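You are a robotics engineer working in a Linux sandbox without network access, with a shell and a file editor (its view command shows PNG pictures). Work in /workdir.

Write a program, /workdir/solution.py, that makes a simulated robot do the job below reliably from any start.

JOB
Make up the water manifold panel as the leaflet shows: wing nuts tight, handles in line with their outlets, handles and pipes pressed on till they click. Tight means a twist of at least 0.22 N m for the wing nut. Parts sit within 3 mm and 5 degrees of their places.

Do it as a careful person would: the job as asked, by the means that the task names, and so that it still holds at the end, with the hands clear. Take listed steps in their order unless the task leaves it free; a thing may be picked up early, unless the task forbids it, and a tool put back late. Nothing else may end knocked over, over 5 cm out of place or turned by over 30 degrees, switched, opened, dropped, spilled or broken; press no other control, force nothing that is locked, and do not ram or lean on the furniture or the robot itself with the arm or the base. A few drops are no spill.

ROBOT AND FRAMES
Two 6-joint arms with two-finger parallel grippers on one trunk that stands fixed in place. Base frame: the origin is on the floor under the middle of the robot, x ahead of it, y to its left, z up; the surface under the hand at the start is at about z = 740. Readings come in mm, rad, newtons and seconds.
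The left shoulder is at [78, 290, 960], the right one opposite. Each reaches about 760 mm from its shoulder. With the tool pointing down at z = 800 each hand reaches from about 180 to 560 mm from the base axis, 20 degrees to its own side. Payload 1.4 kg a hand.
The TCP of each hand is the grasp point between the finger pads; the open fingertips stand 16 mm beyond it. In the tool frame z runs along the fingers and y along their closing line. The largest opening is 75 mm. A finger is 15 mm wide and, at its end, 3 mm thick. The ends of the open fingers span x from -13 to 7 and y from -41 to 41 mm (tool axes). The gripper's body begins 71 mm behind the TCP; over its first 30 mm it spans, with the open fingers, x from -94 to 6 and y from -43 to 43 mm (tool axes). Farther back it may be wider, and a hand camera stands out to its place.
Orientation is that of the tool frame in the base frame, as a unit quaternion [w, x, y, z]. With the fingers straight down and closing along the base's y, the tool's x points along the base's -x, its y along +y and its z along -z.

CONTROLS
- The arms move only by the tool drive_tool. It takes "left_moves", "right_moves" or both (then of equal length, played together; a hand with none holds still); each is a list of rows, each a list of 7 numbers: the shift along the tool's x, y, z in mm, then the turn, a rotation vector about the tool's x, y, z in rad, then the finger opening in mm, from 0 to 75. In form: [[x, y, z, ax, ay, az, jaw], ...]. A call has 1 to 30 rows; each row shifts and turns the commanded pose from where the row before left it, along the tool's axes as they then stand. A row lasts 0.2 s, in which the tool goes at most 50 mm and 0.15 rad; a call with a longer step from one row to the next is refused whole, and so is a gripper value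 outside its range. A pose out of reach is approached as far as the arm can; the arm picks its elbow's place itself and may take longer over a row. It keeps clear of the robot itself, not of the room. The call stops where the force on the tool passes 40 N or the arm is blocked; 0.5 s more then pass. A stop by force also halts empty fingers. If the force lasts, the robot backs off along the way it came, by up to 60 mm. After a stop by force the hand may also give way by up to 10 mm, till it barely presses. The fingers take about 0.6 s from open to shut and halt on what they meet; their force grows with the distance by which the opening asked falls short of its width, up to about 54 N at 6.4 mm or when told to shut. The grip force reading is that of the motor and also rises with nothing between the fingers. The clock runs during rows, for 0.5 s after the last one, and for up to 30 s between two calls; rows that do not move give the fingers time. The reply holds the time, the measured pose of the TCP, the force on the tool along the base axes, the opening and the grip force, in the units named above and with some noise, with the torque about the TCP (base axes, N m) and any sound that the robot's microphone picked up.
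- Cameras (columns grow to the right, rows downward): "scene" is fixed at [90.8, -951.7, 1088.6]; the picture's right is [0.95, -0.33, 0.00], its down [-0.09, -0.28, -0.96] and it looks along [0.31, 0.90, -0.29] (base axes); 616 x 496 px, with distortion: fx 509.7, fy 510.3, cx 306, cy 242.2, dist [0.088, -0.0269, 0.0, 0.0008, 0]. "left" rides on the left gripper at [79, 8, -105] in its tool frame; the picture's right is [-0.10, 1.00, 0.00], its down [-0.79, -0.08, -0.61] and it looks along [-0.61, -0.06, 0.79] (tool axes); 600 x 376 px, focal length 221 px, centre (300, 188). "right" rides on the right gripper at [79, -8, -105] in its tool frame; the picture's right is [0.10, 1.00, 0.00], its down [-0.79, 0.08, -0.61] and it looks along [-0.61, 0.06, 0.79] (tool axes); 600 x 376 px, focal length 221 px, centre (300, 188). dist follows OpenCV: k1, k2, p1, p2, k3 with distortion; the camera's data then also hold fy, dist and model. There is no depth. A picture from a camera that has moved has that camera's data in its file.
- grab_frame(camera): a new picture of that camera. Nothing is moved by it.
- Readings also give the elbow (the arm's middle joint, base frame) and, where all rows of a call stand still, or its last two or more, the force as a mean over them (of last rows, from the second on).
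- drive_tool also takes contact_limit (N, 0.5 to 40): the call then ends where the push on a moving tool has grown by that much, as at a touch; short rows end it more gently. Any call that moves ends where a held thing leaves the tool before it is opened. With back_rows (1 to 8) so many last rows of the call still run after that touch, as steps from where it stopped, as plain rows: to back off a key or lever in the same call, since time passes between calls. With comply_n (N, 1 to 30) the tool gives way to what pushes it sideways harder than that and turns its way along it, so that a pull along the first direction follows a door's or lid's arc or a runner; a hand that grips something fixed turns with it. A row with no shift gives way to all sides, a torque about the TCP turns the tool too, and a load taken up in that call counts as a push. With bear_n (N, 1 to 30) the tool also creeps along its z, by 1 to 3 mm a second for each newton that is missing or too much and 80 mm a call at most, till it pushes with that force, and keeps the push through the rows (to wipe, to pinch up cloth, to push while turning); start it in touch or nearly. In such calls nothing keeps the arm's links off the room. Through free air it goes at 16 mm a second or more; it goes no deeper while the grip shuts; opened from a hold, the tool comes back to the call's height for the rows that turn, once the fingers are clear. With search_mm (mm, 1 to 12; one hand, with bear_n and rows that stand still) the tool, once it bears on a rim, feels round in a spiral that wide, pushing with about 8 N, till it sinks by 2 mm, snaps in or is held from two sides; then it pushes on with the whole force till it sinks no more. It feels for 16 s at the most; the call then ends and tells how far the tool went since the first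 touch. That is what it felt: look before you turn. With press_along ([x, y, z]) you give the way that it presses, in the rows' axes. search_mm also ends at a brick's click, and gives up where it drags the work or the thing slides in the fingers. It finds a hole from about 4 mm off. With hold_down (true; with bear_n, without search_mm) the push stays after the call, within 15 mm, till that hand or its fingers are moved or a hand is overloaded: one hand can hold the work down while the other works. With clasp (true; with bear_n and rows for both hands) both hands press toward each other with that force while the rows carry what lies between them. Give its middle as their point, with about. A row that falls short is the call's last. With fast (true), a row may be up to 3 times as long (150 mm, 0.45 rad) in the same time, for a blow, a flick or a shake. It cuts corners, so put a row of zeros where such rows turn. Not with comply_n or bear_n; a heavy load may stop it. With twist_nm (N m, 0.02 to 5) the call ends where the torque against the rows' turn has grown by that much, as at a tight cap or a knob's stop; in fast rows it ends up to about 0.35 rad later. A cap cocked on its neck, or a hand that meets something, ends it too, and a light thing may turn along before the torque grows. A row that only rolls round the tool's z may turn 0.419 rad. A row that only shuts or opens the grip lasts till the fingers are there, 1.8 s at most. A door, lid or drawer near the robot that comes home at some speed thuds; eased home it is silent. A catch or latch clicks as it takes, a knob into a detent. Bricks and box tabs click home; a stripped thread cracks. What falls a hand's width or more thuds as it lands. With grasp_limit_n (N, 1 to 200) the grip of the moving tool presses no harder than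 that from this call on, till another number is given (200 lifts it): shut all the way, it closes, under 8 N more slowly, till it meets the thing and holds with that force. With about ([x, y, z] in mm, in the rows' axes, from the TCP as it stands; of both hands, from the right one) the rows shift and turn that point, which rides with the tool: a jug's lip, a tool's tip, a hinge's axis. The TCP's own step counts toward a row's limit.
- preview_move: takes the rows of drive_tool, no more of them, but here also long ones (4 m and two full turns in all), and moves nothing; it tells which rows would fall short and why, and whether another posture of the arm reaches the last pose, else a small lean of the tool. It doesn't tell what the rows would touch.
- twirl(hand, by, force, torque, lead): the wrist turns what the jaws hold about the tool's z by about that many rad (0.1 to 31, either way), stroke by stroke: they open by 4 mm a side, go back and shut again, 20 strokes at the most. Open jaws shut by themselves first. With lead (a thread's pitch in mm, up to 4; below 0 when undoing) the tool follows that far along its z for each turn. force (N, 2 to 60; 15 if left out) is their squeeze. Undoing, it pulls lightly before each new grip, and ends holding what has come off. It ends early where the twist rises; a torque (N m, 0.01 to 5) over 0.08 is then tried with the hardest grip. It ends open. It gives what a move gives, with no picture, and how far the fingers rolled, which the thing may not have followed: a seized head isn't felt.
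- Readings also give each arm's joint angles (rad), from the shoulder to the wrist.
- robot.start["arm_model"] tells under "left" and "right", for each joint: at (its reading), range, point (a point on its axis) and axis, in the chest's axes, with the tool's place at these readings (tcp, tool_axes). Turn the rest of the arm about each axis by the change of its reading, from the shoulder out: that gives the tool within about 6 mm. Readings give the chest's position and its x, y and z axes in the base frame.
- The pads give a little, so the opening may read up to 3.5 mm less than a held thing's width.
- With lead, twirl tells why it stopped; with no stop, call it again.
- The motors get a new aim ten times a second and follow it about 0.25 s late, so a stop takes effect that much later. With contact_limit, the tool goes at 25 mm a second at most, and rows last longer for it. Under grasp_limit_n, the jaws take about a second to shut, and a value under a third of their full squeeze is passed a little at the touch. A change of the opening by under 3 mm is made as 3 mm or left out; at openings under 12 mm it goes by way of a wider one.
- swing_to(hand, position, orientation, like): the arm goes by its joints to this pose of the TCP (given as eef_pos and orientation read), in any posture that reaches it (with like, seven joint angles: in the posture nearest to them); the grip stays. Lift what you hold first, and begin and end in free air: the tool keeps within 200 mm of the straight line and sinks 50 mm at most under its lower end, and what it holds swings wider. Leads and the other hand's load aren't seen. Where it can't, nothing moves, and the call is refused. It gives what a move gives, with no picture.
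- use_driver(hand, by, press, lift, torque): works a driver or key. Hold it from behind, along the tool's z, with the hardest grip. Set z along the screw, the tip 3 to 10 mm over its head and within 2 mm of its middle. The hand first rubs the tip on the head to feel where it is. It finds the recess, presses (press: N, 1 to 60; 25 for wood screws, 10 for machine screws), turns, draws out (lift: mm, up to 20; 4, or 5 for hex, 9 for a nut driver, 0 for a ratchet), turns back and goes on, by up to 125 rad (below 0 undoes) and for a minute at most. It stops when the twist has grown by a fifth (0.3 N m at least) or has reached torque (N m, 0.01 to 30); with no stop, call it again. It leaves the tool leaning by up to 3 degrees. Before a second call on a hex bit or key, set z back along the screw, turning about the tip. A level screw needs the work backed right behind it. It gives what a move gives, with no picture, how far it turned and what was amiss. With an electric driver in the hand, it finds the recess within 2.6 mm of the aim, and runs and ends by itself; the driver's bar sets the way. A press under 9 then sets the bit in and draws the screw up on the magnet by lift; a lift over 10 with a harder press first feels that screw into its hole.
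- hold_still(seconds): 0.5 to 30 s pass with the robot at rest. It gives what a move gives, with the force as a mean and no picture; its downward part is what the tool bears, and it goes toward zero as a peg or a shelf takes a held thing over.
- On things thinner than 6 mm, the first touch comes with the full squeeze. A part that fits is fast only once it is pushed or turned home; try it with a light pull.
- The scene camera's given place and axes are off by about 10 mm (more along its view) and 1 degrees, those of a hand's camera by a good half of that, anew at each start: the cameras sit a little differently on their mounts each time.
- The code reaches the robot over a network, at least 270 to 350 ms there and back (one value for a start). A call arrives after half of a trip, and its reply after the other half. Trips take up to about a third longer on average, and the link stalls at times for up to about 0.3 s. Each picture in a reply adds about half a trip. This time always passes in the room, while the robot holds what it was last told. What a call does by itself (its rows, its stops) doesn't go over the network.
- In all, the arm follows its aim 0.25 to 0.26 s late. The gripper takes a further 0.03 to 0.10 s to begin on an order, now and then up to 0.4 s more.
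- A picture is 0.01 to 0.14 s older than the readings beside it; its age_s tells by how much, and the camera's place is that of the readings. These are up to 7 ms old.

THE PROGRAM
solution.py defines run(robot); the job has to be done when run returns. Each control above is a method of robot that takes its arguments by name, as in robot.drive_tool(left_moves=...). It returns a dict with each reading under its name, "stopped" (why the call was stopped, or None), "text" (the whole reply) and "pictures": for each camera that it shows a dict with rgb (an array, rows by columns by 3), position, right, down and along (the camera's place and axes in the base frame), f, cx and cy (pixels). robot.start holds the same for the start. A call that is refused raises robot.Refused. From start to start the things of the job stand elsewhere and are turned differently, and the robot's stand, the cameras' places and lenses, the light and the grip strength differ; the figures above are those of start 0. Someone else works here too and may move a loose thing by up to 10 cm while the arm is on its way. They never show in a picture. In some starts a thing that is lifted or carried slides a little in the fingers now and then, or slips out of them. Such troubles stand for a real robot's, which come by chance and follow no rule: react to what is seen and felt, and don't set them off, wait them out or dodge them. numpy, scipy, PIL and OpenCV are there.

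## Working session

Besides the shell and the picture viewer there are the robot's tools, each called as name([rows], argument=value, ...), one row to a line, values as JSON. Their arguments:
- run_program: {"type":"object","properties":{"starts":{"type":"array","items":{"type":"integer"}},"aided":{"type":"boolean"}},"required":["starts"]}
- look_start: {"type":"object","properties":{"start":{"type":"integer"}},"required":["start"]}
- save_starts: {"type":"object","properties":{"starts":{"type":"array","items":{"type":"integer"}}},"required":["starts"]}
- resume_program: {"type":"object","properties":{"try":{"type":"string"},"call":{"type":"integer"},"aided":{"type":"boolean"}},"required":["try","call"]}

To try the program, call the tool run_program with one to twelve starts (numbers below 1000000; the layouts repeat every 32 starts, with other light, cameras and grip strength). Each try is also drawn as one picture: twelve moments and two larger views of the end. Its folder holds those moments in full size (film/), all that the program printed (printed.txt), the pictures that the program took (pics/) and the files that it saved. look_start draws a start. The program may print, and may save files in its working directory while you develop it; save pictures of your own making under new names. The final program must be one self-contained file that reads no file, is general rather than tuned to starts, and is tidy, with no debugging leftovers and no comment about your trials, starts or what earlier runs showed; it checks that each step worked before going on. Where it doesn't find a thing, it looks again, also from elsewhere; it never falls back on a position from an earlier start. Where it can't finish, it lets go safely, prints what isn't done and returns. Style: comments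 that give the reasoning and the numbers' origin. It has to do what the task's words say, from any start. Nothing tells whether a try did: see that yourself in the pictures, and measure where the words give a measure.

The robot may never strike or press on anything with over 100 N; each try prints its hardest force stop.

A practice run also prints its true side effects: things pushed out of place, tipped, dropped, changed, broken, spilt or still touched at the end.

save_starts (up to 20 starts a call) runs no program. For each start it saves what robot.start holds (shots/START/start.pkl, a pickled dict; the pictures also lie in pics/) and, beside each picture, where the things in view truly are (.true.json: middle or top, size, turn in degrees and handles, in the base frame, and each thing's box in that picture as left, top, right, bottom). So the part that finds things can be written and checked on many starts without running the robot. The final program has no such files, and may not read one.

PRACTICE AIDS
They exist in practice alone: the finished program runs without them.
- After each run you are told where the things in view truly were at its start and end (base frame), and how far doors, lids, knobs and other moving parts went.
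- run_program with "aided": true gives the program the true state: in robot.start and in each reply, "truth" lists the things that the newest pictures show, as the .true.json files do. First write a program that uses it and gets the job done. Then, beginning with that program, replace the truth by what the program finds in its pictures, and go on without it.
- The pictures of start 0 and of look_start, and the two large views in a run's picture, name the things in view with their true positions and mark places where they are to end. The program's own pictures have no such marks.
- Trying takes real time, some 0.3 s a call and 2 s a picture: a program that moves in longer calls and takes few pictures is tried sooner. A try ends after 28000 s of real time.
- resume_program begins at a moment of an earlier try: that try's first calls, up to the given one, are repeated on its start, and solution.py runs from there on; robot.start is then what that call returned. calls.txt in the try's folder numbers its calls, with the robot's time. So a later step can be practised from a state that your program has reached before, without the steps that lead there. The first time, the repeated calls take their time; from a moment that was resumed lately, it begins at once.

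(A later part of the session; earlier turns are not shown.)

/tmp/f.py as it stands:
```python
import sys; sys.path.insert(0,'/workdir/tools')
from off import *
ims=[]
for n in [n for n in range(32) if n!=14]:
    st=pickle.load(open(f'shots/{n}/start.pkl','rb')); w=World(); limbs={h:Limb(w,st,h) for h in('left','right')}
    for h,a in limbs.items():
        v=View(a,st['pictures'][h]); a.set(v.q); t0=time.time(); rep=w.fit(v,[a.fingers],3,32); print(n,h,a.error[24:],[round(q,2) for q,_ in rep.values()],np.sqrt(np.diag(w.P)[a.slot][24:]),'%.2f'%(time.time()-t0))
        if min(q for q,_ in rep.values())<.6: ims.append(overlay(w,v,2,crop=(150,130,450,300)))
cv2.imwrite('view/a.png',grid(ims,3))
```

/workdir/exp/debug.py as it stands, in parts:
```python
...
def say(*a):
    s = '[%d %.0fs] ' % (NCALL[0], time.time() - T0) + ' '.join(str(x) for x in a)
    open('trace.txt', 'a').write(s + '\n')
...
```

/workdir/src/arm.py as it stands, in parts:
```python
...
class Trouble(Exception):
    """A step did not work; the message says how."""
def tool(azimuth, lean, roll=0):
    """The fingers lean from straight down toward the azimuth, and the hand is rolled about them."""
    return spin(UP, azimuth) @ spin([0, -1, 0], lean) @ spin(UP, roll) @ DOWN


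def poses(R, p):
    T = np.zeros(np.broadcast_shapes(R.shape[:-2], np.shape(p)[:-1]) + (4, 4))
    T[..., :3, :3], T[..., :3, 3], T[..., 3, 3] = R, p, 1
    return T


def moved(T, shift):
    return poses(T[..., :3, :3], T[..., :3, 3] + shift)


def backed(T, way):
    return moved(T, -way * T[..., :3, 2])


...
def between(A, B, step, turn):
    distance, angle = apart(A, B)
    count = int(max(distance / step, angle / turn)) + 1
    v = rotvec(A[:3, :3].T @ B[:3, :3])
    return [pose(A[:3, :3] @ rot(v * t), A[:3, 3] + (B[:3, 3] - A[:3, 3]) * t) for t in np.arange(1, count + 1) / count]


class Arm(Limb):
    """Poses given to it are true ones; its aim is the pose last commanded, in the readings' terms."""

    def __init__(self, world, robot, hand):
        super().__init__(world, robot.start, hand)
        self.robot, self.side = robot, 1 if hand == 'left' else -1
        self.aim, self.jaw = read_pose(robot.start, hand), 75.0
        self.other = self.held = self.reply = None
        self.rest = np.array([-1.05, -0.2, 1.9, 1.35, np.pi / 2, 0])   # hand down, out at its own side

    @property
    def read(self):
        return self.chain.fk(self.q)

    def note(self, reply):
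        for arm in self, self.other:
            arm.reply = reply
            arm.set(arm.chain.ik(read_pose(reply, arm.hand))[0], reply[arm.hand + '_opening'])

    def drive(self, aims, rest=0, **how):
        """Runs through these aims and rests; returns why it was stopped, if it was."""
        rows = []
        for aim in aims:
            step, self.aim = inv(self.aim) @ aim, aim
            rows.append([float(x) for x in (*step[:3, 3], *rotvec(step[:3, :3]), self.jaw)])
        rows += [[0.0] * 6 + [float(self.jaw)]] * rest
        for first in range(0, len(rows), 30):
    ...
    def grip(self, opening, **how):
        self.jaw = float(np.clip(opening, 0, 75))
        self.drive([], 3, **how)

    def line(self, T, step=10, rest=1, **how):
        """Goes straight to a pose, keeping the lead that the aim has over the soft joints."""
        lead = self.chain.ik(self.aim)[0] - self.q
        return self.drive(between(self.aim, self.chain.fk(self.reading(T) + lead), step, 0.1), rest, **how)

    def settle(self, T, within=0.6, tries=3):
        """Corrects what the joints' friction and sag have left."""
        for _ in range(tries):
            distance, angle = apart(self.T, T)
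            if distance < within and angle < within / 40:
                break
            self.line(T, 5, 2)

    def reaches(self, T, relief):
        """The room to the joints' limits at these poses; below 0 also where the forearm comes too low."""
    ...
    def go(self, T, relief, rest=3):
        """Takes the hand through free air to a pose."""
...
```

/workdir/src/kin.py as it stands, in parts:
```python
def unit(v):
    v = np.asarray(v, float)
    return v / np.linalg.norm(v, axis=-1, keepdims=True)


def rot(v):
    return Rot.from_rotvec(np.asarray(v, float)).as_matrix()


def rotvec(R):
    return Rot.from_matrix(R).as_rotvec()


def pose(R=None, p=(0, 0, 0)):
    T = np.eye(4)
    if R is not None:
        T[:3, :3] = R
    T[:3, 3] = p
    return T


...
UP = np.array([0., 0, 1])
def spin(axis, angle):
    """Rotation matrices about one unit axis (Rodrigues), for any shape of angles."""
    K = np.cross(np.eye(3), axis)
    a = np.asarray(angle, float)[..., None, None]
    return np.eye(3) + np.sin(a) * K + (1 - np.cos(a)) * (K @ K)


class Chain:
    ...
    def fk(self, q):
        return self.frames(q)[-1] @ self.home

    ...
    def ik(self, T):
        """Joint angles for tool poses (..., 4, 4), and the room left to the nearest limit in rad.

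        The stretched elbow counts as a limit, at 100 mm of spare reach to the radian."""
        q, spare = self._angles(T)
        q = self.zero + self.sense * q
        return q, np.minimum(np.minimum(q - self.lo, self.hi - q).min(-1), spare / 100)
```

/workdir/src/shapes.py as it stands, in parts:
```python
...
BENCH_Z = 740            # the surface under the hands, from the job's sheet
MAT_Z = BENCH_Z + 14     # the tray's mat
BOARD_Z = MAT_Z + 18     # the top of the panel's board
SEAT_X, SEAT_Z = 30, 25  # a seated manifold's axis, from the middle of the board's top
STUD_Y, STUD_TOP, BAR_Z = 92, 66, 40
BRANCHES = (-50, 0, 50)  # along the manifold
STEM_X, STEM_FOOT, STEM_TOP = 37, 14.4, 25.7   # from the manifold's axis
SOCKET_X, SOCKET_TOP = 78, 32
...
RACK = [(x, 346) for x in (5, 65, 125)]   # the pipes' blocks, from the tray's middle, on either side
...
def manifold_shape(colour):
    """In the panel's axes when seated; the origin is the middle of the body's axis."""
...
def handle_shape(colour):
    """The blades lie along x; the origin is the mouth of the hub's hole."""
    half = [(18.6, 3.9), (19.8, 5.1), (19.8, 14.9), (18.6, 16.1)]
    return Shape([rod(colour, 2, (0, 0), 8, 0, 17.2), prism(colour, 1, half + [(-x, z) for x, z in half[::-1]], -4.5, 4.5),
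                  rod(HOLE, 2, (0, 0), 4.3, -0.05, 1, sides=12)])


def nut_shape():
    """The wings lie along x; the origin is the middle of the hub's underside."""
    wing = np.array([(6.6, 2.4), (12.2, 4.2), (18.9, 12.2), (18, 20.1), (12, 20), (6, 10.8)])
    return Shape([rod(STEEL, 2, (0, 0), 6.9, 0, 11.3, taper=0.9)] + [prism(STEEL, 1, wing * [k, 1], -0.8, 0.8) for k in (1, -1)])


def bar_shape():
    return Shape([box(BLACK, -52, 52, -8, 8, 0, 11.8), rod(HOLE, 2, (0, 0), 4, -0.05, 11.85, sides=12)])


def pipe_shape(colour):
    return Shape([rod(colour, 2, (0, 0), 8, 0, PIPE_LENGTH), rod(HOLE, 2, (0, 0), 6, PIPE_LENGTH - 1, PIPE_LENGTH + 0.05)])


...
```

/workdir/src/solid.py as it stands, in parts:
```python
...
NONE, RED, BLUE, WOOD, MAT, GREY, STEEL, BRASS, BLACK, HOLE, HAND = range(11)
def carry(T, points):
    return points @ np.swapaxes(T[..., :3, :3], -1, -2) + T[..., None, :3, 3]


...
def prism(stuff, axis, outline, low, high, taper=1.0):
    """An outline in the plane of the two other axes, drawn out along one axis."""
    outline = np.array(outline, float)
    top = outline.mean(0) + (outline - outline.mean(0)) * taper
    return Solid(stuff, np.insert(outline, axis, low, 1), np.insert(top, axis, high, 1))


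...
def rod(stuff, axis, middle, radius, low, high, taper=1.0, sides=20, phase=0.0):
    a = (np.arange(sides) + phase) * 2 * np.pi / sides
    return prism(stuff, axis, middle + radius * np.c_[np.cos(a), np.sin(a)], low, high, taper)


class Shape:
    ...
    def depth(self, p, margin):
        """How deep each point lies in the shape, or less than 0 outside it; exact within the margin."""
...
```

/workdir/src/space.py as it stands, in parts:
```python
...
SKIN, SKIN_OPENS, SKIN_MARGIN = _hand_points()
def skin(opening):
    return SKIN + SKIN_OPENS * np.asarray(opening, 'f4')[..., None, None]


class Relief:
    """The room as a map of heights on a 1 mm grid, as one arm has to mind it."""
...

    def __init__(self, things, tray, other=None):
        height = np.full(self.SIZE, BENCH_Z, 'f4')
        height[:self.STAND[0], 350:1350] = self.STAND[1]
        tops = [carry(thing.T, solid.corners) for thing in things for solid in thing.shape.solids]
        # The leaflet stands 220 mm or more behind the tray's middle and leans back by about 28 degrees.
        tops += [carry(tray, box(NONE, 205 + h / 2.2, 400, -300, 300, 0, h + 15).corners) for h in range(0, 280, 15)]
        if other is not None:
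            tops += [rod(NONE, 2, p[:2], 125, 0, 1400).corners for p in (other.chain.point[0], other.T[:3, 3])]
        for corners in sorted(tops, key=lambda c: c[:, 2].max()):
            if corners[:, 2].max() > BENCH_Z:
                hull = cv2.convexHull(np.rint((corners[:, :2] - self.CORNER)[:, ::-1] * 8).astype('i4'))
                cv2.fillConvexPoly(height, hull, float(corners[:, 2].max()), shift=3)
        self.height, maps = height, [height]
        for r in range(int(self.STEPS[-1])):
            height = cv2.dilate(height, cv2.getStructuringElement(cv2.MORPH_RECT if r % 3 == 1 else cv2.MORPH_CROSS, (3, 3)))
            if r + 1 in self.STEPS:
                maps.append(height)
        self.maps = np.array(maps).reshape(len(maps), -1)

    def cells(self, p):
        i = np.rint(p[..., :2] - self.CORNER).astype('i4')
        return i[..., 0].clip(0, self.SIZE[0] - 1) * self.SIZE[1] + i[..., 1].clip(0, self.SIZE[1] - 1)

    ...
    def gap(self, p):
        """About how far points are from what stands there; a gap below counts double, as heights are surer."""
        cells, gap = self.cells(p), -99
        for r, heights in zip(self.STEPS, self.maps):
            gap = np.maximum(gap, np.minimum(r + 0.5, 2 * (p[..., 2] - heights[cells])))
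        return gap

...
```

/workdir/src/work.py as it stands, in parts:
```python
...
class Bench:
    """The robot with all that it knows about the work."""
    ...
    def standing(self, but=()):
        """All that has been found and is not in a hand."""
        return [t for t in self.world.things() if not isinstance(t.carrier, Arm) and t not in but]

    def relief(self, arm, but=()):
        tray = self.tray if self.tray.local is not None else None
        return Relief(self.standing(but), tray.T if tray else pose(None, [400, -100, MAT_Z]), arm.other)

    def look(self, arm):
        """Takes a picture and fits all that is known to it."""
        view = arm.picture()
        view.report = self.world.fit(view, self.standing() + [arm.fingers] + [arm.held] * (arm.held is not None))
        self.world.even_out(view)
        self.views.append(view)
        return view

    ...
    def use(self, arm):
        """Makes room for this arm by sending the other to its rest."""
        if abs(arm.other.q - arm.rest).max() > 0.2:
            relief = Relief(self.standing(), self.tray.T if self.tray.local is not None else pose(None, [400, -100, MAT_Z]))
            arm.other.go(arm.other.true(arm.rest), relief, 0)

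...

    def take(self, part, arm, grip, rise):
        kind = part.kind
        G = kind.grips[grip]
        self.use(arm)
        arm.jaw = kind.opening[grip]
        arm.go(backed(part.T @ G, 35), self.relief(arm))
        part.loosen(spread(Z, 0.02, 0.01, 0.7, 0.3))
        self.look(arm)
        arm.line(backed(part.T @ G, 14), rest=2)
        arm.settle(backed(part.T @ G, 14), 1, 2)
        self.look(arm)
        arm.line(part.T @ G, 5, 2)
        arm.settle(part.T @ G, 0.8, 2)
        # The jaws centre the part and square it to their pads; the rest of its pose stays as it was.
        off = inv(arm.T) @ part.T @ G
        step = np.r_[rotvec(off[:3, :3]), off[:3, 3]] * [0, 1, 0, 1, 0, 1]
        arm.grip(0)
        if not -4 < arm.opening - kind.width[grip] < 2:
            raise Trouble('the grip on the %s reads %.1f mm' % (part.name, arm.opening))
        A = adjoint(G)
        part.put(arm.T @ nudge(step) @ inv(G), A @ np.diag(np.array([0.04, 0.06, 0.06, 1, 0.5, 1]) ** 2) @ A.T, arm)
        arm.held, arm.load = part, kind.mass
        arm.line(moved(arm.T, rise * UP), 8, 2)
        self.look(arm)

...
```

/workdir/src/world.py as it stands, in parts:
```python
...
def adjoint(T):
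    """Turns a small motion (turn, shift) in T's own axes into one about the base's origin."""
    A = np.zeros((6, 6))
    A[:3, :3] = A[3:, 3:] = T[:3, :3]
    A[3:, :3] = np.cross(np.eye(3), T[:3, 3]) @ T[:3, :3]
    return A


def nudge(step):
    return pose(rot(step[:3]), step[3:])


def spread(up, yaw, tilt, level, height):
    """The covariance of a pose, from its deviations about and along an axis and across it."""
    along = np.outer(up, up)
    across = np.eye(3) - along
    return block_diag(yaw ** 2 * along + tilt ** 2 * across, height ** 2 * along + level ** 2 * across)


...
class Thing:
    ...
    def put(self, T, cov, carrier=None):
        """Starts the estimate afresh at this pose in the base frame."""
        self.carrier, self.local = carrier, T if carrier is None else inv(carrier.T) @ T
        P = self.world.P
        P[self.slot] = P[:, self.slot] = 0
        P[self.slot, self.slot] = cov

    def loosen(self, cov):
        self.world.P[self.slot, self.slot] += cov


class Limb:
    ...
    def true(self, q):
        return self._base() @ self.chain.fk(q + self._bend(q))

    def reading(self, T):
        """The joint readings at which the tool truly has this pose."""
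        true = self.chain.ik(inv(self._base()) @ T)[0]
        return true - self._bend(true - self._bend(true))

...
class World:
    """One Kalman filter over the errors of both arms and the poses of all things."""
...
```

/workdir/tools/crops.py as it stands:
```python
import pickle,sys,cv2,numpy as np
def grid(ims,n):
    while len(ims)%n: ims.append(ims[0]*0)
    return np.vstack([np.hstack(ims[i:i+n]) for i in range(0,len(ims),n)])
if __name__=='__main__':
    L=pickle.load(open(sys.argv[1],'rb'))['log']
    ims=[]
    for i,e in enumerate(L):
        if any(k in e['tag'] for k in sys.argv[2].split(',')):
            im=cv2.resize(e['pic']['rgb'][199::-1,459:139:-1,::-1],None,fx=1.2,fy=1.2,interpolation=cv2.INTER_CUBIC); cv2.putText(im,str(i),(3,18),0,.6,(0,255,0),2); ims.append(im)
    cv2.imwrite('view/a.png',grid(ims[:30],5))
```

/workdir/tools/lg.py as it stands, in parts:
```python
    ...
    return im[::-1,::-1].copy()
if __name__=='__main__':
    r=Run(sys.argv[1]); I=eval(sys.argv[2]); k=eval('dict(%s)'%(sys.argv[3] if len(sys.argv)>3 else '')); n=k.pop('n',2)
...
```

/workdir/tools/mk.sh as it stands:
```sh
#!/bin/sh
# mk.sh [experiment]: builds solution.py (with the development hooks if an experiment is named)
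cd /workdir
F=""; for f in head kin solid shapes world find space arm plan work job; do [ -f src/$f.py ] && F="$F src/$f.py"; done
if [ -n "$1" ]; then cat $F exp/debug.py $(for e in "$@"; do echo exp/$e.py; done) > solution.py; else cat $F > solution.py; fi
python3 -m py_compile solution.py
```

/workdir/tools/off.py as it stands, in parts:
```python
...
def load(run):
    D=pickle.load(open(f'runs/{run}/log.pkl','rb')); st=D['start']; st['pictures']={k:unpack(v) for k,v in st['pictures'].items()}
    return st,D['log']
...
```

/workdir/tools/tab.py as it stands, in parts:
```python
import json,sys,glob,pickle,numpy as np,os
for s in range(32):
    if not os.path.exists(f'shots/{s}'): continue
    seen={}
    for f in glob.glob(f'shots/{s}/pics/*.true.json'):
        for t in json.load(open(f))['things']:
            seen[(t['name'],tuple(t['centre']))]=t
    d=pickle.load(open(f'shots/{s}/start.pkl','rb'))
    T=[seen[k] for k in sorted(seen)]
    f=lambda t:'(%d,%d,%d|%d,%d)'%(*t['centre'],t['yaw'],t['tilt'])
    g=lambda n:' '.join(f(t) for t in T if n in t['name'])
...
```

```bash
cd /workdir && python3 - <<'EOF'
s=open('src/space.py').read()
a=s.index("    def __init__(self, things, tray, other=None):"); b=s.index("        self.height, maps = height, [height]")
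s=s[:a]+'''    def __init__(self, things, tray, other=None):
        height = self.height = np.full(self.SIZE, BENCH_Z, 'f4')
        height[:self.STAND[0], 350:1350] = self.STAND[1]
        for thing in things:
            for solid in thing.shape.solids:
                self._draw(solid, thing.T)
        # The leaflet stands 220 mm or more behind the tray's middle and leans back by about 28 degrees.
        self._draw(prism(NONE, 1, [(198, 0), (205, 15), (328, 285), (400, 285), (400, 0)], -300, 300), tray)
        if other is not None:
            for p in other.chain.point[0], other.T[:3, 3]:
                self._draw(rod(NONE, 2, p[:2], 125, 0, 1400), np.eye(4))
'''+s[b:].replace("        self.height, maps = height, [height]","        maps = [height]")
s=s.replace('''    def cells(self, p):''','''    def _draw(self, solid, T):
        corners, normals = carry(T, solid.corners) - np.append(self.CORNER, 0), solid.normals @ T[:3, :3].T
        low, high = (np.clip(c[:2], 0, self.SIZE).astype(int) for c in (corners.min(0), corners.max(0) + 2))
        patch, up = self.height[low[0]:high[0], low[1]:high[1]], normals[:, 2] > 0.1
        if patch.size:
            hull = cv2.convexHull(np.rint((corners[:, :2] - low)[:, ::-1] * 8).astype('i4'))
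            covered = cv2.fillConvexPoly(np.zeros(patch.shape, 'u1'), hull, 1, shift=3) > 0
            x, y = (np.arange(low[k], high[k]) + self.CORNER[k] - T[k, 3] for k in (0, 1))
            faces = [(d - n[0] * x[:, None] - n[1] * y) / n[2] for n, d in zip(normals[up], solid.offsets[up])]
            np.maximum(patch, np.min(faces, 0) + T[2, 3], out=patch, where=covered)

    def cells(self, p):''')
open('src/space.py','w').write(s)

s=open('src/arm.py').read()
s=s.replace('''    """Poses given to it are true ones; its aim is the pose last commanded, in the readings' terms."""
''','''    """Poses given to it are true ones; its aim is the pose last commanded, in the readings' terms."""
    # The least by which the aim has to lead each joint to turn it down or up, in rad, by the readings.
    STICKS = np.array([[-1.5, -6, -8, -8, -7, -9], [1.5, 6, 2, 8, 7, 9]]) / 1000
''')
s=s.replace('''        lead = self.chain.ik(self.aim)[0] - self.q
        return self.drive(between(self.aim, self.chain.fk(self.reading(T) + lead), step, 0.1), rest, **how)
''','''        goal, lead = self.reading(T), self.chain.ik(self.aim)[0] - self.q
        lead = np.where(goal - self.q > abs(self.STICKS[0]) / 3, np.maximum(lead, self.STICKS[1]), lead)
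        lead = np.where(self.q - goal > abs(self.STICKS[0]) / 3, np.minimum(lead, self.STICKS[0]), lead)
        return self.drive(between(self.aim, self.chain.fk(goal + lead), step, 0.1), rest, **how)
''')
open('src/arm.py','w').write(s)
EOF
cat > src/plan.py <<'EOF'


# ---------------------------------------------------------------- grips and routes

X, Y, Z = np.eye(3)
NEVER = 1e3   # the cost of what cannot be done


def round_about(axis, first, angles):
    return [spin(axis, a) @ first for a in np.radians(angles)]


class Kind:
    """A sort of part: its shape, how it can lie, what turns leave it the same, and how it can be held.

    A pinch is a point of the part, the closing lines through it, its width there, how far
    beyond the TCP that point may lie, and a cost that grows as the hold gets less sure.
    grips[i, k] is the tool's pose in the part's axes: the i-th way to hold it, in its k-th like copy."""
    CLEAR = 5   # mm between each open finger and the part

    def __init__(self, name, shape, rests, same, pinches, mass=0.0):
        self.name, self.shape, self.mass = name, shape, mass
        self.rests = [self.resting(spin(X, np.radians(a))) for a in rests]
        self.same = np.array([pose(R, shape.middle * Z - R @ (shape.middle * Z)) for R in same])
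        grips = []
        for point, lines, width, depths, cost in pinches:
            for y in lines:
                for z in round_about(y, unit(np.cross(y, np.cross(y, Z)) if abs(y[2]) < 0.9 else X), range(0, 360, 10)):
                    R = np.array([np.cross(y, z), y, z]).T
                    # The pad's middle lies 2 mm to the fingers' wide side; near their tips it holds less well.
                    grips += [(pose(R, point - R @ [-2 + max(d - 10, 0) / 2, 0, d]), width, cost + max(d - 6, 0) ** 2 / 40) for d in depths]
        T, width, cost = map(np.array, zip(*grips))
        fits = shape.depth(carry(T, skin(width)), 1).max(1) < 0.8
        for way in (0, 8, 16, 28):
            fits[fits] = shape.depth(carry(backed(T[fits], way), skin(width[fits] + 2 * self.CLEAR)), 3).max(1) < -2
        self.grips, self.width, self.cost = self.same @ T[fits, None], width[fits], cost[fits]
        self.opening = self.width + 2 * self.CLEAR

    def resting(self, R):
        """The pose in which the part, turned so, touches a plane with its middle over the origin."""
        return pose(R, np.r_[-(R @ self.shape.middle)[:2], -(self.shape.corners @ R[2]).min()])


def manifold_kind(colour):
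    side = 1 if colour == RED else -1
    # The middle branch lies under the centre of mass; the body offers room between the branches.
    pinches = [(np.array([side * x, 0, 0]), round_about(X, k * Y, range(-30, 31, 10)), 20.3, (8,), 0) for x in (33, 41) for k in (1, -1)]
    pinches += [(np.array([0, y, 0]), round_about(Y, k * X, range(-30, 31, 10)), 30.4, (8,), 0.6) for y in (25, -25) for k in (1, -1)]
    return Kind('hot manifold' if colour == RED else 'cold manifold', manifold_shape(colour), (0,), [np.eye(3)], pinches, 0.3)


def bar_kind():
    pinches = [(np.array([x, 0, z]), [Y], 16, (8, 11, 12.5), abs(x) / 60) for x in (-42, -28, 0, 28, 42) for z in (3.5, 8.5)]
    pinches += [(np.array([0, 0, 6]), [Z], 12, (8, 11), 0)]
    return Kind('clamp bar', bar_shape(), (0, 90), [spin(Z, a) @ spin(X, b) for a in (0, np.pi) for b in (0, np.pi)], pinches)


def nut_kind():
    pinches = [(np.array([0, 0, 6.5]), [Y], 13.6, (8, 11), 0), (np.array([0, 0, 14.5]), [X], 37.6, (8, 10.5, 12.5), 0.3)]
    return Kind('wing nut', nut_shape(), (0, 90), [np.eye(3), spin(Z, np.pi)], pinches)


def handle_kind(colour):
    pinches = [(np.array([0, 0, 10]), [Y], 16, (7, 10, 12), 0), (np.array([0, 0, 10]), [X], 39.6, (7, 10, 12), 0.1),
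               (np.array([0, 0, 8.5]), [Z, -Z], 17, (10,), 0.1)]
    return Kind('red handle' if colour == RED else 'blue handle', handle_shape(colour), (0, 87, 180),
                [np.eye(3), spin(Z, np.pi)], pinches)


def pipe_kind(colour):
    pinches = [(np.array([0, 0, 72]), [X], 16, (0, 9), 0)]
    same = [spin(Z, a) @ spin(X, b) for a in np.radians(range(0, 360, 15)) for b in (0, np.pi)]
    return Kind('red pipe' if colour == RED else 'blue pipe', pipe_shape(colour), (0, 90), same, pinches)


def lean_of(T):
    return np.arccos(np.clip(-T[..., 2, 2], -1, 1))


def pose_costs(arm, relief, T, opening, rise):
    """What it costs to have the open hand at each of these poses, and to get to and from them."""
    shape, opening, T = T.shape[:-2], np.broadcast_to(opening, T.shape[:-2]).ravel(), T.reshape(-1, 4, 4)
    lean, cost = lean_of(T), np.full(len(T), NEVER)
    # The gripper's body meets the bench at a lean of about 55 degrees; only higher up can it lean more.
    ok = np.nonzero(lean < np.minimum(0.95 + (T[:, 2, 3] - BOARD_Z).clip(0) / 150, 1.5))[0]
    room, slack = np.full((2, len(T)), 9.)
    for way in (lambda T: T, lambda T: backed(T, 35), lambda T: moved(T, rise * UP)):
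        room[ok] = np.minimum(room[ok], arm.reaches(way(T[ok]), relief))
        ok = ok[room[ok] > 0.04]
    for way in (0, 14, 35):
        slack[ok] = np.minimum(slack[ok], relief.slack(backed(T[ok], way), opening[ok]))
        ok = ok[slack[ok] > 0.55]
    # A closing line that slopes shoves the part with its lower finger.
    cost[ok] = (lean[ok] / 0.6) ** 2 + 1.2 / slack[ok] ** 2 + 0.08 / room[ok] + 3 * T[ok, 2, 1] ** 2
    return cost.reshape(shape)


def eased(places, grips, kind):
    """The poses in which to let a part go so that it settles at these places.

    A small part rights itself from about 40 degrees, so up to 18 of a strong lean are saved."""
    T = places @ grips
    tilt = (lean_of(T) - 0.45).clip(0, 0.31) * (kind.shape.radius < 30)
    R = rot(unit(np.cross(UP, T[..., :3, 2]) + 1e-9).reshape(-1, 3) * tilt.reshape(-1, 1)).reshape(T.shape[:-2] + (3, 3))
    middle = carry(places, kind.shape.middle[None])[..., 0, :]
    return poses(R, middle - np.einsum('...ij,...j->...i', R, middle) + (0.5 + 9 * tilt[..., None]) * UP) @ places


class Route:
    """The cheapest way of a part to one of its goals, set down and gripped anew as often as needed."""
    REGRIP = 4   # what one more stop on the way costs

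    def __init__(self, part, reliefs, goals, goal_costs, spots):
        kind, self.part, self.reliefs = part.kind, part, reliefs
        self.first = {arm: self._costs(arm, part.T @ kind.grips) for arm in reliefs}
        self.places = {arm: np.broadcast_to(goals[:, None, None], (len(goals),) + kind.grips.shape) for arm in reliefs}
        self.then = {arm: goal_costs(arm, reliefs[arm], goals[:, None, None] @ kind.grips, kind.opening[:, None]) for arm in reliefs}
        self.goals = len(goals)
        self._choose()
        if self.cost > 2 * self.REGRIP and len(spots):
            self._add_stops(np.array([pose(spin(UP, a), spot) @ rest for spot in spots for rest in kind.rests
                                      for a in np.radians(range(0, 360, 30))])[:, None, None])
            self._choose()

    def _costs(self, arm, T):
        return pose_costs(arm, self.reliefs[arm], T, self.part.kind.opening[:, None], 30)

    def _add_stops(self, stops):
        kind, arms = self.part.kind, list(self.reliefs)
        drops = eased(stops, kind.grips, kind)
        up = np.array([self._costs(arm, stops @ kind.grips).min(2) + kind.cost for arm in arms])
        down = np.array([self._costs(arm, drops @ kind.grips) + self.REGRIP for arm in arms])
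        onward = np.array([self.then[arm].min((0, 2)) for arm in arms])
        for _ in range(4):
            value = (up + onward[:, None]).min((0, 2))
            onward = np.minimum(onward, (down.min(3) + value[:, None]).min(1))
        self.stops = stops[:, 0, 0]
        for arm, costs in zip(arms, down):
            self.places[arm] = np.concatenate([self.places[arm], drops])
            self.then[arm] = np.concatenate([self.then[arm], costs + value[:, None, None]])

    def _choose(self):
        kind = self.part.kind
        totals = {arm: self.first[arm].min(1) + kind.cost + self.then[arm].min((0, 2)) for arm in self.reliefs}
        self.arm = arm = min(totals, key=lambda arm: totals[arm].min())
        self.way, self.cost = totals[arm].argmin(), totals[arm].min()
        then = self.then[arm][:, self.way]
        place, copy = np.unravel_index(then.argmin(), then.shape)
        self.grip = kind.grips[self.way, self.first[arm][self.way].argmin()]
        relabel = kind.grips[self.way, copy] @ inv(self.grip)   # one of the turns that leave the part the same
        self.goal = place if place < self.goals else None
        self.target = self.places[arm][place, self.way, copy] @ relabel
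        self.settled = self.target if place < self.goals else self.stops[place - self.goals] @ relabel
EOF
python3 - <<'EOF'
s=open('/workdir/src/work.py').read()
a=s.index("    def take(self, part, arm, grip, rise):")
s=s[:a]+'''    def spots(self, part):
        """Free places on the mat to set a part down: one handy for each arm, and those that both reach best."""
        relief = Relief(self.standing([part]), self.tray.T)
        level = (abs(relief.height - self.tray.T[2, 3]) < 3).astype('u1')
        p = carry(self.tray.T, np.mgrid[-150:151:10, -380:381:10, 0:1].reshape(3, -1).T)
        free = cv2.distanceTransform(level, cv2.DIST_L2, 3).ravel()[relief.cells(p)] - part.shape.radius
        far = np.array([np.linalg.norm((p - arm.chain.point[0])[:, :2], axis=1) for arm in self.arms])
        spots = []
        for awkward in (*abs(far - 360), far.max(0) - 400):
            cost = awkward / 100 + 20 / free.clip(0.01)
            if free.max() > 8 and all(np.linalg.norm(p[cost.argmin()] - spot) > 40 for spot in spots):
                spots.append(p[cost.argmin()])
        return spots

    def route(self, part, goals, goal_costs):
        reliefs = {arm: Relief(self.standing([part]), self.tray.T, arm.other.parked) for arm in self.arms}
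        return Route(part, reliefs, goals, goal_costs, self.spots(part))

    def take(self, part, arm, G, width, rise):
        self.use(arm)
        arm.jaw = width + 2 * Kind.CLEAR
        arm.go(backed(part.T @ G, 35), self.relief(arm))
        part.loosen(spread(Z, 0.02, 0.01, 0.7, 0.3))
        self.look(arm)
        arm.line(backed(part.T @ G, 15), rest=2)
        self.look(arm)
        arm.line(backed(part.T @ G, 6), 5, 1)
        arm.line(part.T @ G, 4, 2)
        arm.settle(part.T @ G, 1.3, 1)
        # The jaws centre the part and square it to their pads; the rest of its pose stays as it was.
        off = inv(arm.T) @ part.T @ G
        step = np.r_[rotvec(off[:3, :3]), off[:3, 3]] * [0, 1, 0, 1, 0, 1]
        arm.grip(0)
        if not -4 < arm.opening - width < 2:
            raise Trouble('the grip on the %s reads %.1f mm' % (part.name, arm.opening))
        A = adjoint(G)
        part.put(arm.T @ nudge(step) @ inv(G), A @ np.diag(np.array([0.04, 0.06, 0.06, 1, 0.5, 1]) ** 2) @ A.T, arm)
        arm.held, arm.load = part, part.kind.mass
        arm.line(moved(arm.T, rise * UP), 8, 2)
        self.look(arm)

    def lower(self, arm, goal, heights, looks=()):
        """Lowers the held part step by step over its goal; goal() is that pose's newest estimate.

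        The joints trail steadily as long as they keep turning one way, so each step down corrects the last."""
        for height in heights:
            arm.line(moved(goal() @ inv(arm.held.local), height * UP), 6, 2)
            if height in looks:
                self.look(arm)

    def let_go(self, arm, T, carrier, cov):
        part = arm.held
        arm.grip(arm.opening + 2 * Kind.CLEAR)
        part.put(T, cov, carrier)
        arm.held, arm.load = None, 0
        arm.line(backed(arm.T, 35), 9, 2)
        return self.look(arm)

    def set_down(self, arm, target, settled):
        """Puts the held part on the mat."""
        target, settled = inv(self.tray.T) @ [target, settled]
        arm.go(moved(self.tray.T @ target @ inv(arm.held.local), 25 * UP), self.relief(arm))
        self.look(arm)
        self.lower(arm, lambda: self.tray.T @ target, (8, 0))
        self.let_go(arm, self.tray.T @ settled, None, spread(settled[2, :3], 0.1, 0.02, 3, 0.5))
'''
s=s.replace("pose(None, [400, -100, MAT_Z]), arm.other)","pose(None, [400, -100, MAT_Z]), arm.other.column)")
open('/workdir/src/work.py','w').write(s)
s=open('/workdir/src/space.py').read()
s=s.replace('''        if other is not None:
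            for p in other.chain.point[0], other.T[:3, 3]:
                self._draw(rod(NONE, 2, p[:2], 125, 0, 1400), np.eye(4))
''','''        for p in posts:   # the other arm's foot and hand
            self._draw(rod(NONE, 2, p[:2], 125, 0, 1400), np.eye(4))
''').replace("def __init__(self, things, tray, other=None):","def __init__(self, things, tray, posts=()):")
open('/workdir/src/space.py','w').write(s)
s=open('/workdir/src/arm.py').read()
s=s.replace('''    def note(self, reply):''','''    @property
    def column(self):
        return self.chain.point[0], self.T[:3, 3]

    @property
    def parked(self):
        return self.chain.point[0], self.chain.fk(self.rest)[:3, 3]

    def note(self, reply):''')
open('/workdir/src/arm.py','w').write(s)
EOF
python3 tools/tab.py | head -24 | cut -c1-200; python3 -c "
import json,glob
f=sorted(glob.glob('shots/0/pics/*.true.json'))[0]; d=json.load(open(f)); print(f, str(d)[:900])"
```

```text
0 cam [  90 -951 1088] P (440,-133,796|-90,0) H (482,-356,779|-180,0) C (480,89,779|0,0) B (377,196,760|0,0) (379,-464,760|0,0) N (326,-352,761|35,90) (328,210,761|30,90)
     rh (236,-397,749|44,180) (288,-493,763|-154,0) (331,-436,763|102,0) bh (264,206,748|44,88) (265,-8,748|0,87) rp (564,212,0) (446,-478,0) (506,-478,0) (566,-478,0) 
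1 cam [ -20 1183 1226] P (499,-229,796|-89,0) H (544,-452,779|-179,0) C (537,-6,779|1,0) B (433,100,760|1,0) (533,-544,760|-89,0) N (370,124,764|-89,0) (441,-555,761|-127,90)
     rh (318,-339,748|156,87) (355,-420,763|156,0) (397,-493,763|-163,0) bh (323,-62,748|23,88) (368,4,763|-89,0) rp (620,117,0) (509,-574,0) (569,-573,0) (629,-573,0) 
2 cam [ 184  652 1095] P (379,-256,796|-91,0) H (464,-526,779|0,3) C (423,-34,779|-1,0) B (321,75,760|-1,0) (501,-437,760|-95,0) N (218,-296,761|-60,90) (267,113,761|58,90)
     rh (218,-224,763|19,0) (313,-491,763|18,0) (336,-425,763|127,0) bh (254,-19,763|-91,0) (262,-79,763|100,0) rp (508,88,0) (380,-601,0) (440,-602,0) (500,-602,0) 
3 cam [  -88 -1079  1104] P (393,-240,796|-90,0) H (434,-463,779|180,0) C (434,-18,779|0,0) B (331,-570,760|0,0) (332,90,760|0,0) N (266,123,761|-127,90) (449,-549,761|-22,90)
     rh (274,-543,763|109,0) (283,-450,763|157,0) (308,-649,749|101,0) bh (232,-264,763|41,0) (282,5,763|-162,0) rp (519,105,0) (398,-585,0) (458,-585,0) (518,-585,0) 
4 cam [ 351  770 1141] P (484,-126,796|-89,0) H (530,-348,779|-179,0) C (521,97,779|1,0) B (416,202,760|1,0) (429,-458,760|1,0) N (353,226,764|-89,0) (492,-508,764|-163,0)
     rh (326,-424,763|134,0) (361,-364,763|-89,0) (661,-144,754|-119,28) bh (321,-175,763|-85,0) (329,-41,763|-7,0) rp (603,221,0) (496,-471,0) (556,-470,0) (616,-469,0) 
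5 cam [ -33 -888 1305] P (509,-185,796|96,0) H (534,-398,779|-178,0) C (522,47,779|2,0) B (416,151,760|2,0) (484,-560,760|92,0) N (352,175,764|-88,0) (360,-510,761|-45,90)
     rh (304,-365,748|104,89) (364,-360,763|-88,0) (417,-504,763|106,0) bh (329,-212,763|23,0) (379,6,763|6,0) rp (603,172,0) (502,-521,0) (562,-520,0) (622,-518,0) 
6 cam [ 192  -92 1838] P (391,-104,796|-88,0) H (441,-325,779|-178,0) C (424,120,779|2,0) B (252,237,760|58,0) (342,-436,760|2,0) N (300,-487,761|-139,90) (481,211,761|-166,90)
     rh (208,-175,749|-157,0) (222,-409,748|-173,87) (472,-481,763|-73,0) bh (201,-131,748|-97,87) (224,126,763|10,0) rp (503,245,0) (410,-449,0) (470,-447,0) (530,-444,0) 
7 cam [  -6 -981 1134] P (451,-210,796|-88,0) H (500,-431,779|-178,0) C (484,14,779|2,0) B (377,118,760|2,0) (401,-542,760|2,0) N (290,-562,752|83,52) (343,145,761|-97,90)
     rh (266,-211,748|130,89) (290,-294,763|102,0) (302,-464,763|-129,0) bh (257,162,753|-178,104) (262,-92,748|85,89) rp (564,139,0) (468,-554,0) (528,-552,0) (588,-550,0) 
8 cam [  -4  977 1346] P (547,-95,796|-89,0) H (592,-317,779|-179,0) C (584,128,779|1,0) B (479,234,760|1,0) (491,-426,760|1,0) N (416,257,764|-89,0) (561,-402,761|171,90)
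     rh (357,-202,749|33,180) (358,-360,748|149,89) (406,-319,763|-78,0) bh (389,31,763|-172,0) (415,137,763|-89,0) rp (666,252,0) (558,-440,0) (618,-439,0) (678,-438,0) 
9 cam [ -80  968 1298] P (504,-108,796|-88,0) H (552,-329,779|-178,0) C (537,116,779|2,0) B (431,220,760|2,0) (453,-440,760|2,0) N (390,-467,764|-88,0) (391,228,761|116,90)
     rh (324,-238,748|-139,87) (357,-333,763|38,0) (509,-488,763|-89,0) bh (334,115,763|-59,0) (370,68,763|-88,0) rp (617,241,0) (520,-452,0) (580,-450,0) (640,-448,0) 
10 cam [  20 1433 1372] P (436,-122,796|-91,0) H (474,-345,779|179,0) C (480,100,779|-1,0) B (370,-451,760|-1,0) (378,209,760|-1,0) N (261,-290,750|99,78) (338,221,761|-115,90)
     rh (305,-355,763|-91,0) (321,-300,763|-62,0) (454,-424,763|90,0) bh (250,-204,749|-4,0) (262,209,748|-20,87) rp (565,222,0) (437,-467,0) (497,-468,0) (557,-468,0) 
11 cam [   73 -1703  1335] P (489,-181,796|-90,0) H (530,-404,779|180,0) C (531,41,779|0,0) B (426,-511,760|0,0) (428,149,760|0,0) N (312,-345,750|138,78) (365,174,764|-90,0)
     rh (310,-463,748|-1,87) (365,-504,763|-118,0) (377,-352,763|118,0) bh (313,-82,748|102,89) (326,50,763|52,0) rp (615,163,0) (493,-526,0) (553,-527,0) (613,-527,0) 
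shots/0/pics/000_left.true.json {'time_s': 0.0, 'things': [{'name': 'manifold panel', 'centre': [440.0, -133.0, 796.0], 'size': [270.0, 260.0, 84.0], 'yaw': -90.0, 'tilt': 0, 'foot_top_z': [754.0, 838.0], 'box': [37, 98, 253, 231]}, {'name': 'hot manifold', 'centre': [482.0, -356.0, 779.0], 'size': [232.0, 110.0, 51.0], 'yaw': -180.0, 'tilt': 0, 'foot_top_z': [754.0, 805.0], 'box': [5, 156, 131, 245]}, {'name': 'clamp bar', 'centre': [379.0, -464.0, 760.0], 'size': [16.0, 104.0, 12.0], 'yaw': 0.0, 'tilt': 0, 'foot_top_z': [754.0, 766.0], 'box': [0, 162, 14, 174]}, {'name': 'cold manifold', 'centre': [480.0, 89.0, 779.0], 'size': [232.0, 110.0, 51.0], 'yaw': 0.0, 'tilt': 0, 'foot_top_z': [754.0, 805.0], 'box': [239, 129, 315, 231]}, {'name': 'clamp bar', 'centre': [377.0, 196.0, 760.0], 'size': [16.0, 104.0, 12.0], 'yaw': 0.0, 'tilt': 0, 'foot_top_z': [754.0, 766.0], 'box': [305, 114, 372, 135]}, {'name': 'wing nut', 'cException ignored on flushing sys.stdout:
BrokenPipeError: [Errno 32] Broken pipe
```

```bash
cd /workdir && cat > tools/plantest.py <<'EOF'
exec(open('/workdir/tools/lg.py').read().split("if __name__")[0])
import copy
def truth_of(n):
    out={}
    for f in sorted(glob.glob(f'shots/{n}/pics/*.true.json')):
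        for t in json.load(open(f))['things']: out[(t['name'],tuple(t['centre']))]=t
    return list(out.values())
Zr=lambda a: rot(UP*np.radians(a))
def true_pose(t):
    n,p,y=t['name'],np.array(t['centre']),t['yaw']; col=RED if 'red' in n or 'hot' in n else BLUE
    if 'panel' in n: return 'panel',pose(Zr(y+90),[*p[:2],BOARD_Z])
    if 'manifold' in n: k=1 if col==RED else -1; R=Zr(y+90*k); return n,pose(R,[*(p-R@[36*k,6.3,0])[:2],773])
    if 'bar' in n: return n,pose(Zr(y+90),[*p[:2],754])
    if 'handle' in n: R=Zr(y+90)@rot([np.radians(t['tilt']),0,0]); return n.replace('valve ',''),pose(R,p-R@[0,0,9])
    if 'nut' in n: R=Zr(y)@rot([np.radians(t['tilt']),0,0]); return n,pose(R,p-R@[0,0,10])
    return n.replace(' stub',''),pose(None,p-[0,0,45])
class Fake:
    def __init__(s,n): s.start=pickle.load(open(f'shots/{n}/start.pkl','rb'))
def setup(b,n):
    tr=[true_pose(t) for t in truth_of(n)]; left=list(b.parts); c=spread(UP,.01,.01,1,1)
    for p in b.parts: p.local=None; p.carrier=None; p.fitted=False
    rp=sorted([T[:3,3] for m,T in tr if m=='red pipe'],key=lambda p:p[0]); d=rp[-1]-rp[0]; R=rot(UP*np.arctan2(d[1],d[0]))
    b.tray.put(pose(R,rp[0]-R@[5,-346,0]),c)
    for m,T in tr:
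        if m=='panel': b.panel.put(T,c)
        elif 'pipe' not in m: p=[p for p in left if p.name==m][0]; left.remove(p); p.put(T,c)
    for s,col in ((1,BLUE),(-1,RED)):
        for p,(x,y) in zip(b.pipes[col],RACK): p.put(b.tray.T@pose(None,[x,s*y,0]),c)
if __name__=='__main__':
  b=None
  for n in eval(sys.argv[1]):
    if n==14: continue
    if b is None: t=time.time(); b=Bench(Fake(n)); print('built',time.time()-t,[p.kind.grips.shape[:2] for p in b.parts[::2]])
    setup(b,n); out=[]; t=time.time(); c=spread(UP,.01,.01,1,1)
    def do(parts,seats,rise,tag):
        seats=list(seats)
        for p in parts:
            if p.local is None: continue
            s=''
            for k in range(5):
                r=b.route(p,b.panel.T@np.array(seats),lambda arm,rel,T,o: pose_costs(arm,rel,T,o,rise))
                if k==0: s+='%.0f'%r.cost
                if r.cost>=NEVER: s+='!!!'; break
                s+=r.arm.hand[0]+'%d>%d'%(np.degrees(lean_of(p.T@r.grip)),np.degrees(lean_of(r.target@r.grip)))
                p.put(r.settled,c)
                if r.goal is not None: seats.pop(r.goal); break
            out.append(tag+s)
    for col,k in ((RED,1),(BLUE,-1)): do([b.manifolds[col]],[pose(None,[k*SEAT_X,0,SEAT_Z])],50,'M')
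    do(b.bars,[pose(None,[0,s*STUD_Y,BAR_Z]) for s in (1,-1)],40,'B')
    for nut,s in zip(b.nuts,(1,-1)): do([nut],[pose(Zr(a),[0,s*STUD_Y,STUD_TOP-2]) for a in range(0,180,30)],15,'N')
    for col,k in ((RED,1),(BLUE,-1)): do(b.handles[col],[pose(None,[k*(SEAT_X+STEM_X),y,SEAT_Z+STEM_FOOT]) for y in BRANCHES],25,'H')
    for col,k in ((RED,1),(BLUE,-1)): do(b.pipes[col],[pose(None,[k*(SEAT_X+SOCKET_X),y,SEAT_Z+SOCKET_TOP-20]) for y in BRANCHES],35,'P')
    print(n,b.panel.T[:2,3].round(),'%.0fs'%(time.time()-t),' '.join(out),flush=True)
EOF
OMP_NUM_THREADS=1 timeout 550 python3 tools/plantest.py '[0,1,4,8]'
```

```text
built 6.854110956192017 [(352, 1), (1104, 4), (180, 2), (288, 2), (288, 2), (288, 2), (70, 48), (70, 48), (70, 48)]
0 [ 440. -133.] 25s M1r10>10 M2l14>14 B2r0>0 B2l9>10 N6r19>70 N6r39>50 H1r0>0 H22r19>19r30>45r27>59 H2r10>10 H1000!!! H1000!!! P2r19>19 P2r19>19 P2r30>30 P1l10>10 P2l19>19 P2l30>30
1 [ 499. -229.] 22s M2r10>10 M2r10>10 B1002!!! B3r9>10 N6r39>50 N2r19>19 H2r10>10 H15r7>7r27>42r19>19 H2r20>19 H1001!!! H1r0>0 P2r30>30 P3r30>30 P4r40>40 P4l40>40 P4l40>40 P7l50>50
4 [ 484. -126.] 17s M2r19>19 M3r22>22 B2r0>0 B3l19>19 N1001!!! N7l0>0r0>0 H1001!!! H2r10>10 H2r19>19 H1001!!! H1r0>0 P2r30>30 P2r30>30 P3r30>30 P1l10>10 P2l19>19 P3l30>30
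8 [547. -95.] 23s M2r14>14 M5l30>30 B2r9>10 B3l19>19 N7r19>70 N7l0>0r19>19 H3r30>30 H11r29>42r30>30 H25r0>0r29>45l27>42r40>40 H1r0>0 H2l19>19 P4r40>40 P5r50>50 P5r50>50 P2l19>19 P2l30>30 P4l40>40
```

```bash
cd /workdir && cat > /tmp/dbg.py <<'EOF'
exec(open('/workdir/tools/plantest.py').read().split("\nif __name__=='__main__':\n  b=None")[0])
b=Bench(Fake(0))
for n,sel in ((0,lambda:b.handles[BLUE][:2]),(1,lambda:b.bars[:1]+b.handles[BLUE][:1]),(4,lambda:b.nuts[:1]+b.handles[RED]+b.handles[BLUE][:1])):
    setup(b,n)
    for p in sel():
        print(n,p.name,p.middle.round(),p.T[:3,2])
        for arm in b.arms:
            rel=Relief(b.standing([p]),b.tray.T,arm.other.parked); k=p.kind
            T=(p.T@k.grips).reshape(-1,4,4); o=np.repeat(k.opening,k.grips.shape[1]); ok=lean_of(T)<.95; T=T[ok];o=o[ok]
            room=np.min([arm.room(x) for x in (T,backed(T,35),moved(T,30*UP))],0); r2=np.min([arm.reaches(x,rel) for x in (T,backed(T,35),moved(T,30*UP))],0)
            g=rel.gap(carry(T,skin(o)))/SKIN_MARGIN; s=g.min(1)
            print('  ',arm.hand,len(T),(room>.04).sum(),(r2>.04).sum(),'best slack any',s.max().round(2), end=' ')
            if (r2>.04).any():
                i=np.where(r2>.04,s,-99).argmax(); j=g[i].argmin(); print('reachable',s[i].round(2),SKIN[j],'z',T[i,:3,2],'y',T[i,:3,1],carry(T[i],skin(o[i]))[j].round(),o[i])
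            else: print()
EOF
OMP_NUM_THREADS=1 python3 /tmp/dbg.py; python3 - <<'EOF'
import cv2
a=cv2.imread('/workdir/shots/6/pics/000_scene.png'); b=cv2.imread('/workdir/shots/4/pics/000_scene.png'); print(a.shape,b.shape)
import numpy as np
cv2.imwrite('/workdir/view/a.png',np.hstack([a,cv2.resize(b,(b.shape[1]*a.shape[0]//b.shape[0],a.shape[0]))]))
EOF
```

```text
0 blue handle [265.  -8. 748.] [ 1.   -0.    0.05]
   left 110 58 46 best slack any 1.57 reachable -1.59 [ 109.  -15. -116.] z [-0.12  0.   -0.99] y [0. 1. 0.] [171. -23. 887.] 49.6
   right 110 59 47 best slack any 1.57 reachable -1.59 [ 109.  -15. -116.] z [-0.12  0.   -0.99] y [0. 1. 0.] [171. -23. 887.] 49.6
0 blue handle [264. 206. 748.] [0.72 0.69 0.03]
   left 110 70 61 best slack any -12.17 reachable -12.17 [-9.7  0.1 10. ] z [-0.21  0.27 -0.94] y [0.72 0.69 0.03] [279. 210. 746.] 27.0
   right 110 32 29 best slack any -12.17 reachable -12.17 [-9.7  0.1 10. ] z [-0.21  0.27 -0.94] y [0.72 0.69 0.03] [279. 210. 746.] 27.0
1 clamp bar [ 533. -544.  760.] [0. 0. 1.]
   left 1320 0 0 best slack any -21.63 
   right 1320 252 252 best slack any -21.63 reachable -25.47 [  5.48 -12.74 -27.  ] z [ 0.34  0.01 -0.94] y [-0.02  1.    0.  ] [ 514. -570.  797.] 26
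1 blue handle [323. -62. 748.] [0.92 0.39 0.03]
   left 110 66 60 best slack any -12.38 reachable -12.38 [ 109.   15. -116.] z [ 0.73  0.31 -0.62] y [-0.39  0.92  0.  ] [ 163. -114.  740.] 49.6
   right 110 60 57 best slack any -12.38 reachable -13.38 [-6.6 -0.2 13. ] z [-0.13 -0.05 -0.99] y [-0.39  0.92  0.  ] [339. -83. 746.] 49.6
4 wing nut [ 492. -508.  764.] [0. 0. 1.]
   left 110 0 0 best slack any 0.5 
   right 110 30 30 best slack any 0.5 reachable 0.5 [-3.6 -0.4 15.5] z [ 0.  0. -1.] y [0.96 0.29 0.  ] [ 470. -518.  766.] 47.6
4 red handle [ 661. -144.  754.] [-0.23 -0.41  0.88]
   left 120 0 0 best slack any -6.75 
   right 120 12 12 best slack any -6.75 reachable -10.19 [ 6.3 -2.3 10. ] z [ 0.51  0.22 -0.83] y [0.43 0.77 0.47] [ 648. -152.  747.] 26.0
4 red handle [ 361. -364.  763.] [0. 0. 1.]
   left 132 0 0 best slack any 1.94 
   right 132 84 84 best slack any 1.94 reachable 1.94 [  -5.    0. -135.] z [ 0.  0. -1.] y [-0.02  1.    0.  ] [ 364. -364.  906.] 26.0
4 red handle [ 326. -424.  763.] [0. 0. 1.]
   left 132 0 0 best slack any 1.94 
   right 132 81 81 best slack any 1.94 reachable 1.94 [  -5.    0. -135.] z [ 0.  0. -1.] y [ 0.69 -0.72  0.  ] [ 324. -426.  906.] 26.0
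4 blue handle [ 321. -175.  763.] [0. 0. 1.]
   left 132 39 33 best slack any 1.94 reachable 1.94 [  -5.    0. -135.] z [ 0.06 -0.64 -0.77] y [1.   0.09 0.  ] [313. -84. 879.] 49.6
   right 132 81 78 best slack any 1.94 reachable 1.94 [  -5.    0. -135.] z [ 0.  0. -1.] y [-0.09  1.    0.  ] [ 324. -175.  906.] 26.0
(496, 616, 3) (496, 616, 3)
```

View /workdir/view/a.png

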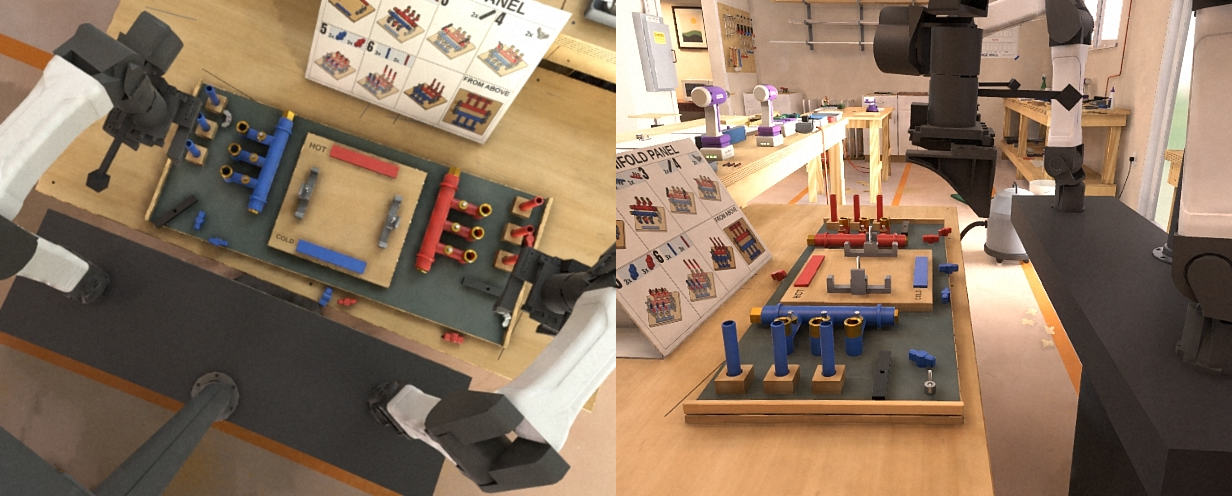

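```bash
cd /workdir && cat > exp/e3.py <<'EOF'
def experiment(robot):
    w = World(); L, R = [Arm(w, robot, h) for h in ('left', 'right')]; L.other, R.other = R, L
    def rows(Ts, cur):
        out = []
        for T in Ts:
            s = inv(cur) @ T; cur = T; out.append([float(x) for x in (*s[:3, 3], *rotvec(s[:3, :3]), 30)])
        return out
    res = []
    for y in (-150, -400):
        for az, lean, roll in [(0, 0, 0), (0, 0, 90), (0, 0, -90), (0, 0, 45), (0, 0, -45), (180, 15, 180), (180, 30, 180), (180, 15, 90), (180, 15, 270), (180, 30, 90), (180, 30, 270), (0, 15, 0)]:
            Rm = tool(*np.radians([az, lean, roll])); xs = np.arange(330, 160, -6)
            Ts = [pose(Rm, [330, y, 900])] + [pose(Rm, [x, y, 757]) for x in xs]
            out = robot.preview_move(right_moves=rows(Ts, R.aim))
            room = R.chain.ik(np.array(Ts))[1]
            say(y, az, lean, roll, 'my ik ok to', xs[np.argmax(room[1:] < 0)] if (room[1:] < 0).any() else None, {k: v for k, v in out.items() if k != 'pictures'})
EOF
tools/mk.sh e3
```

```text
(no output)
```

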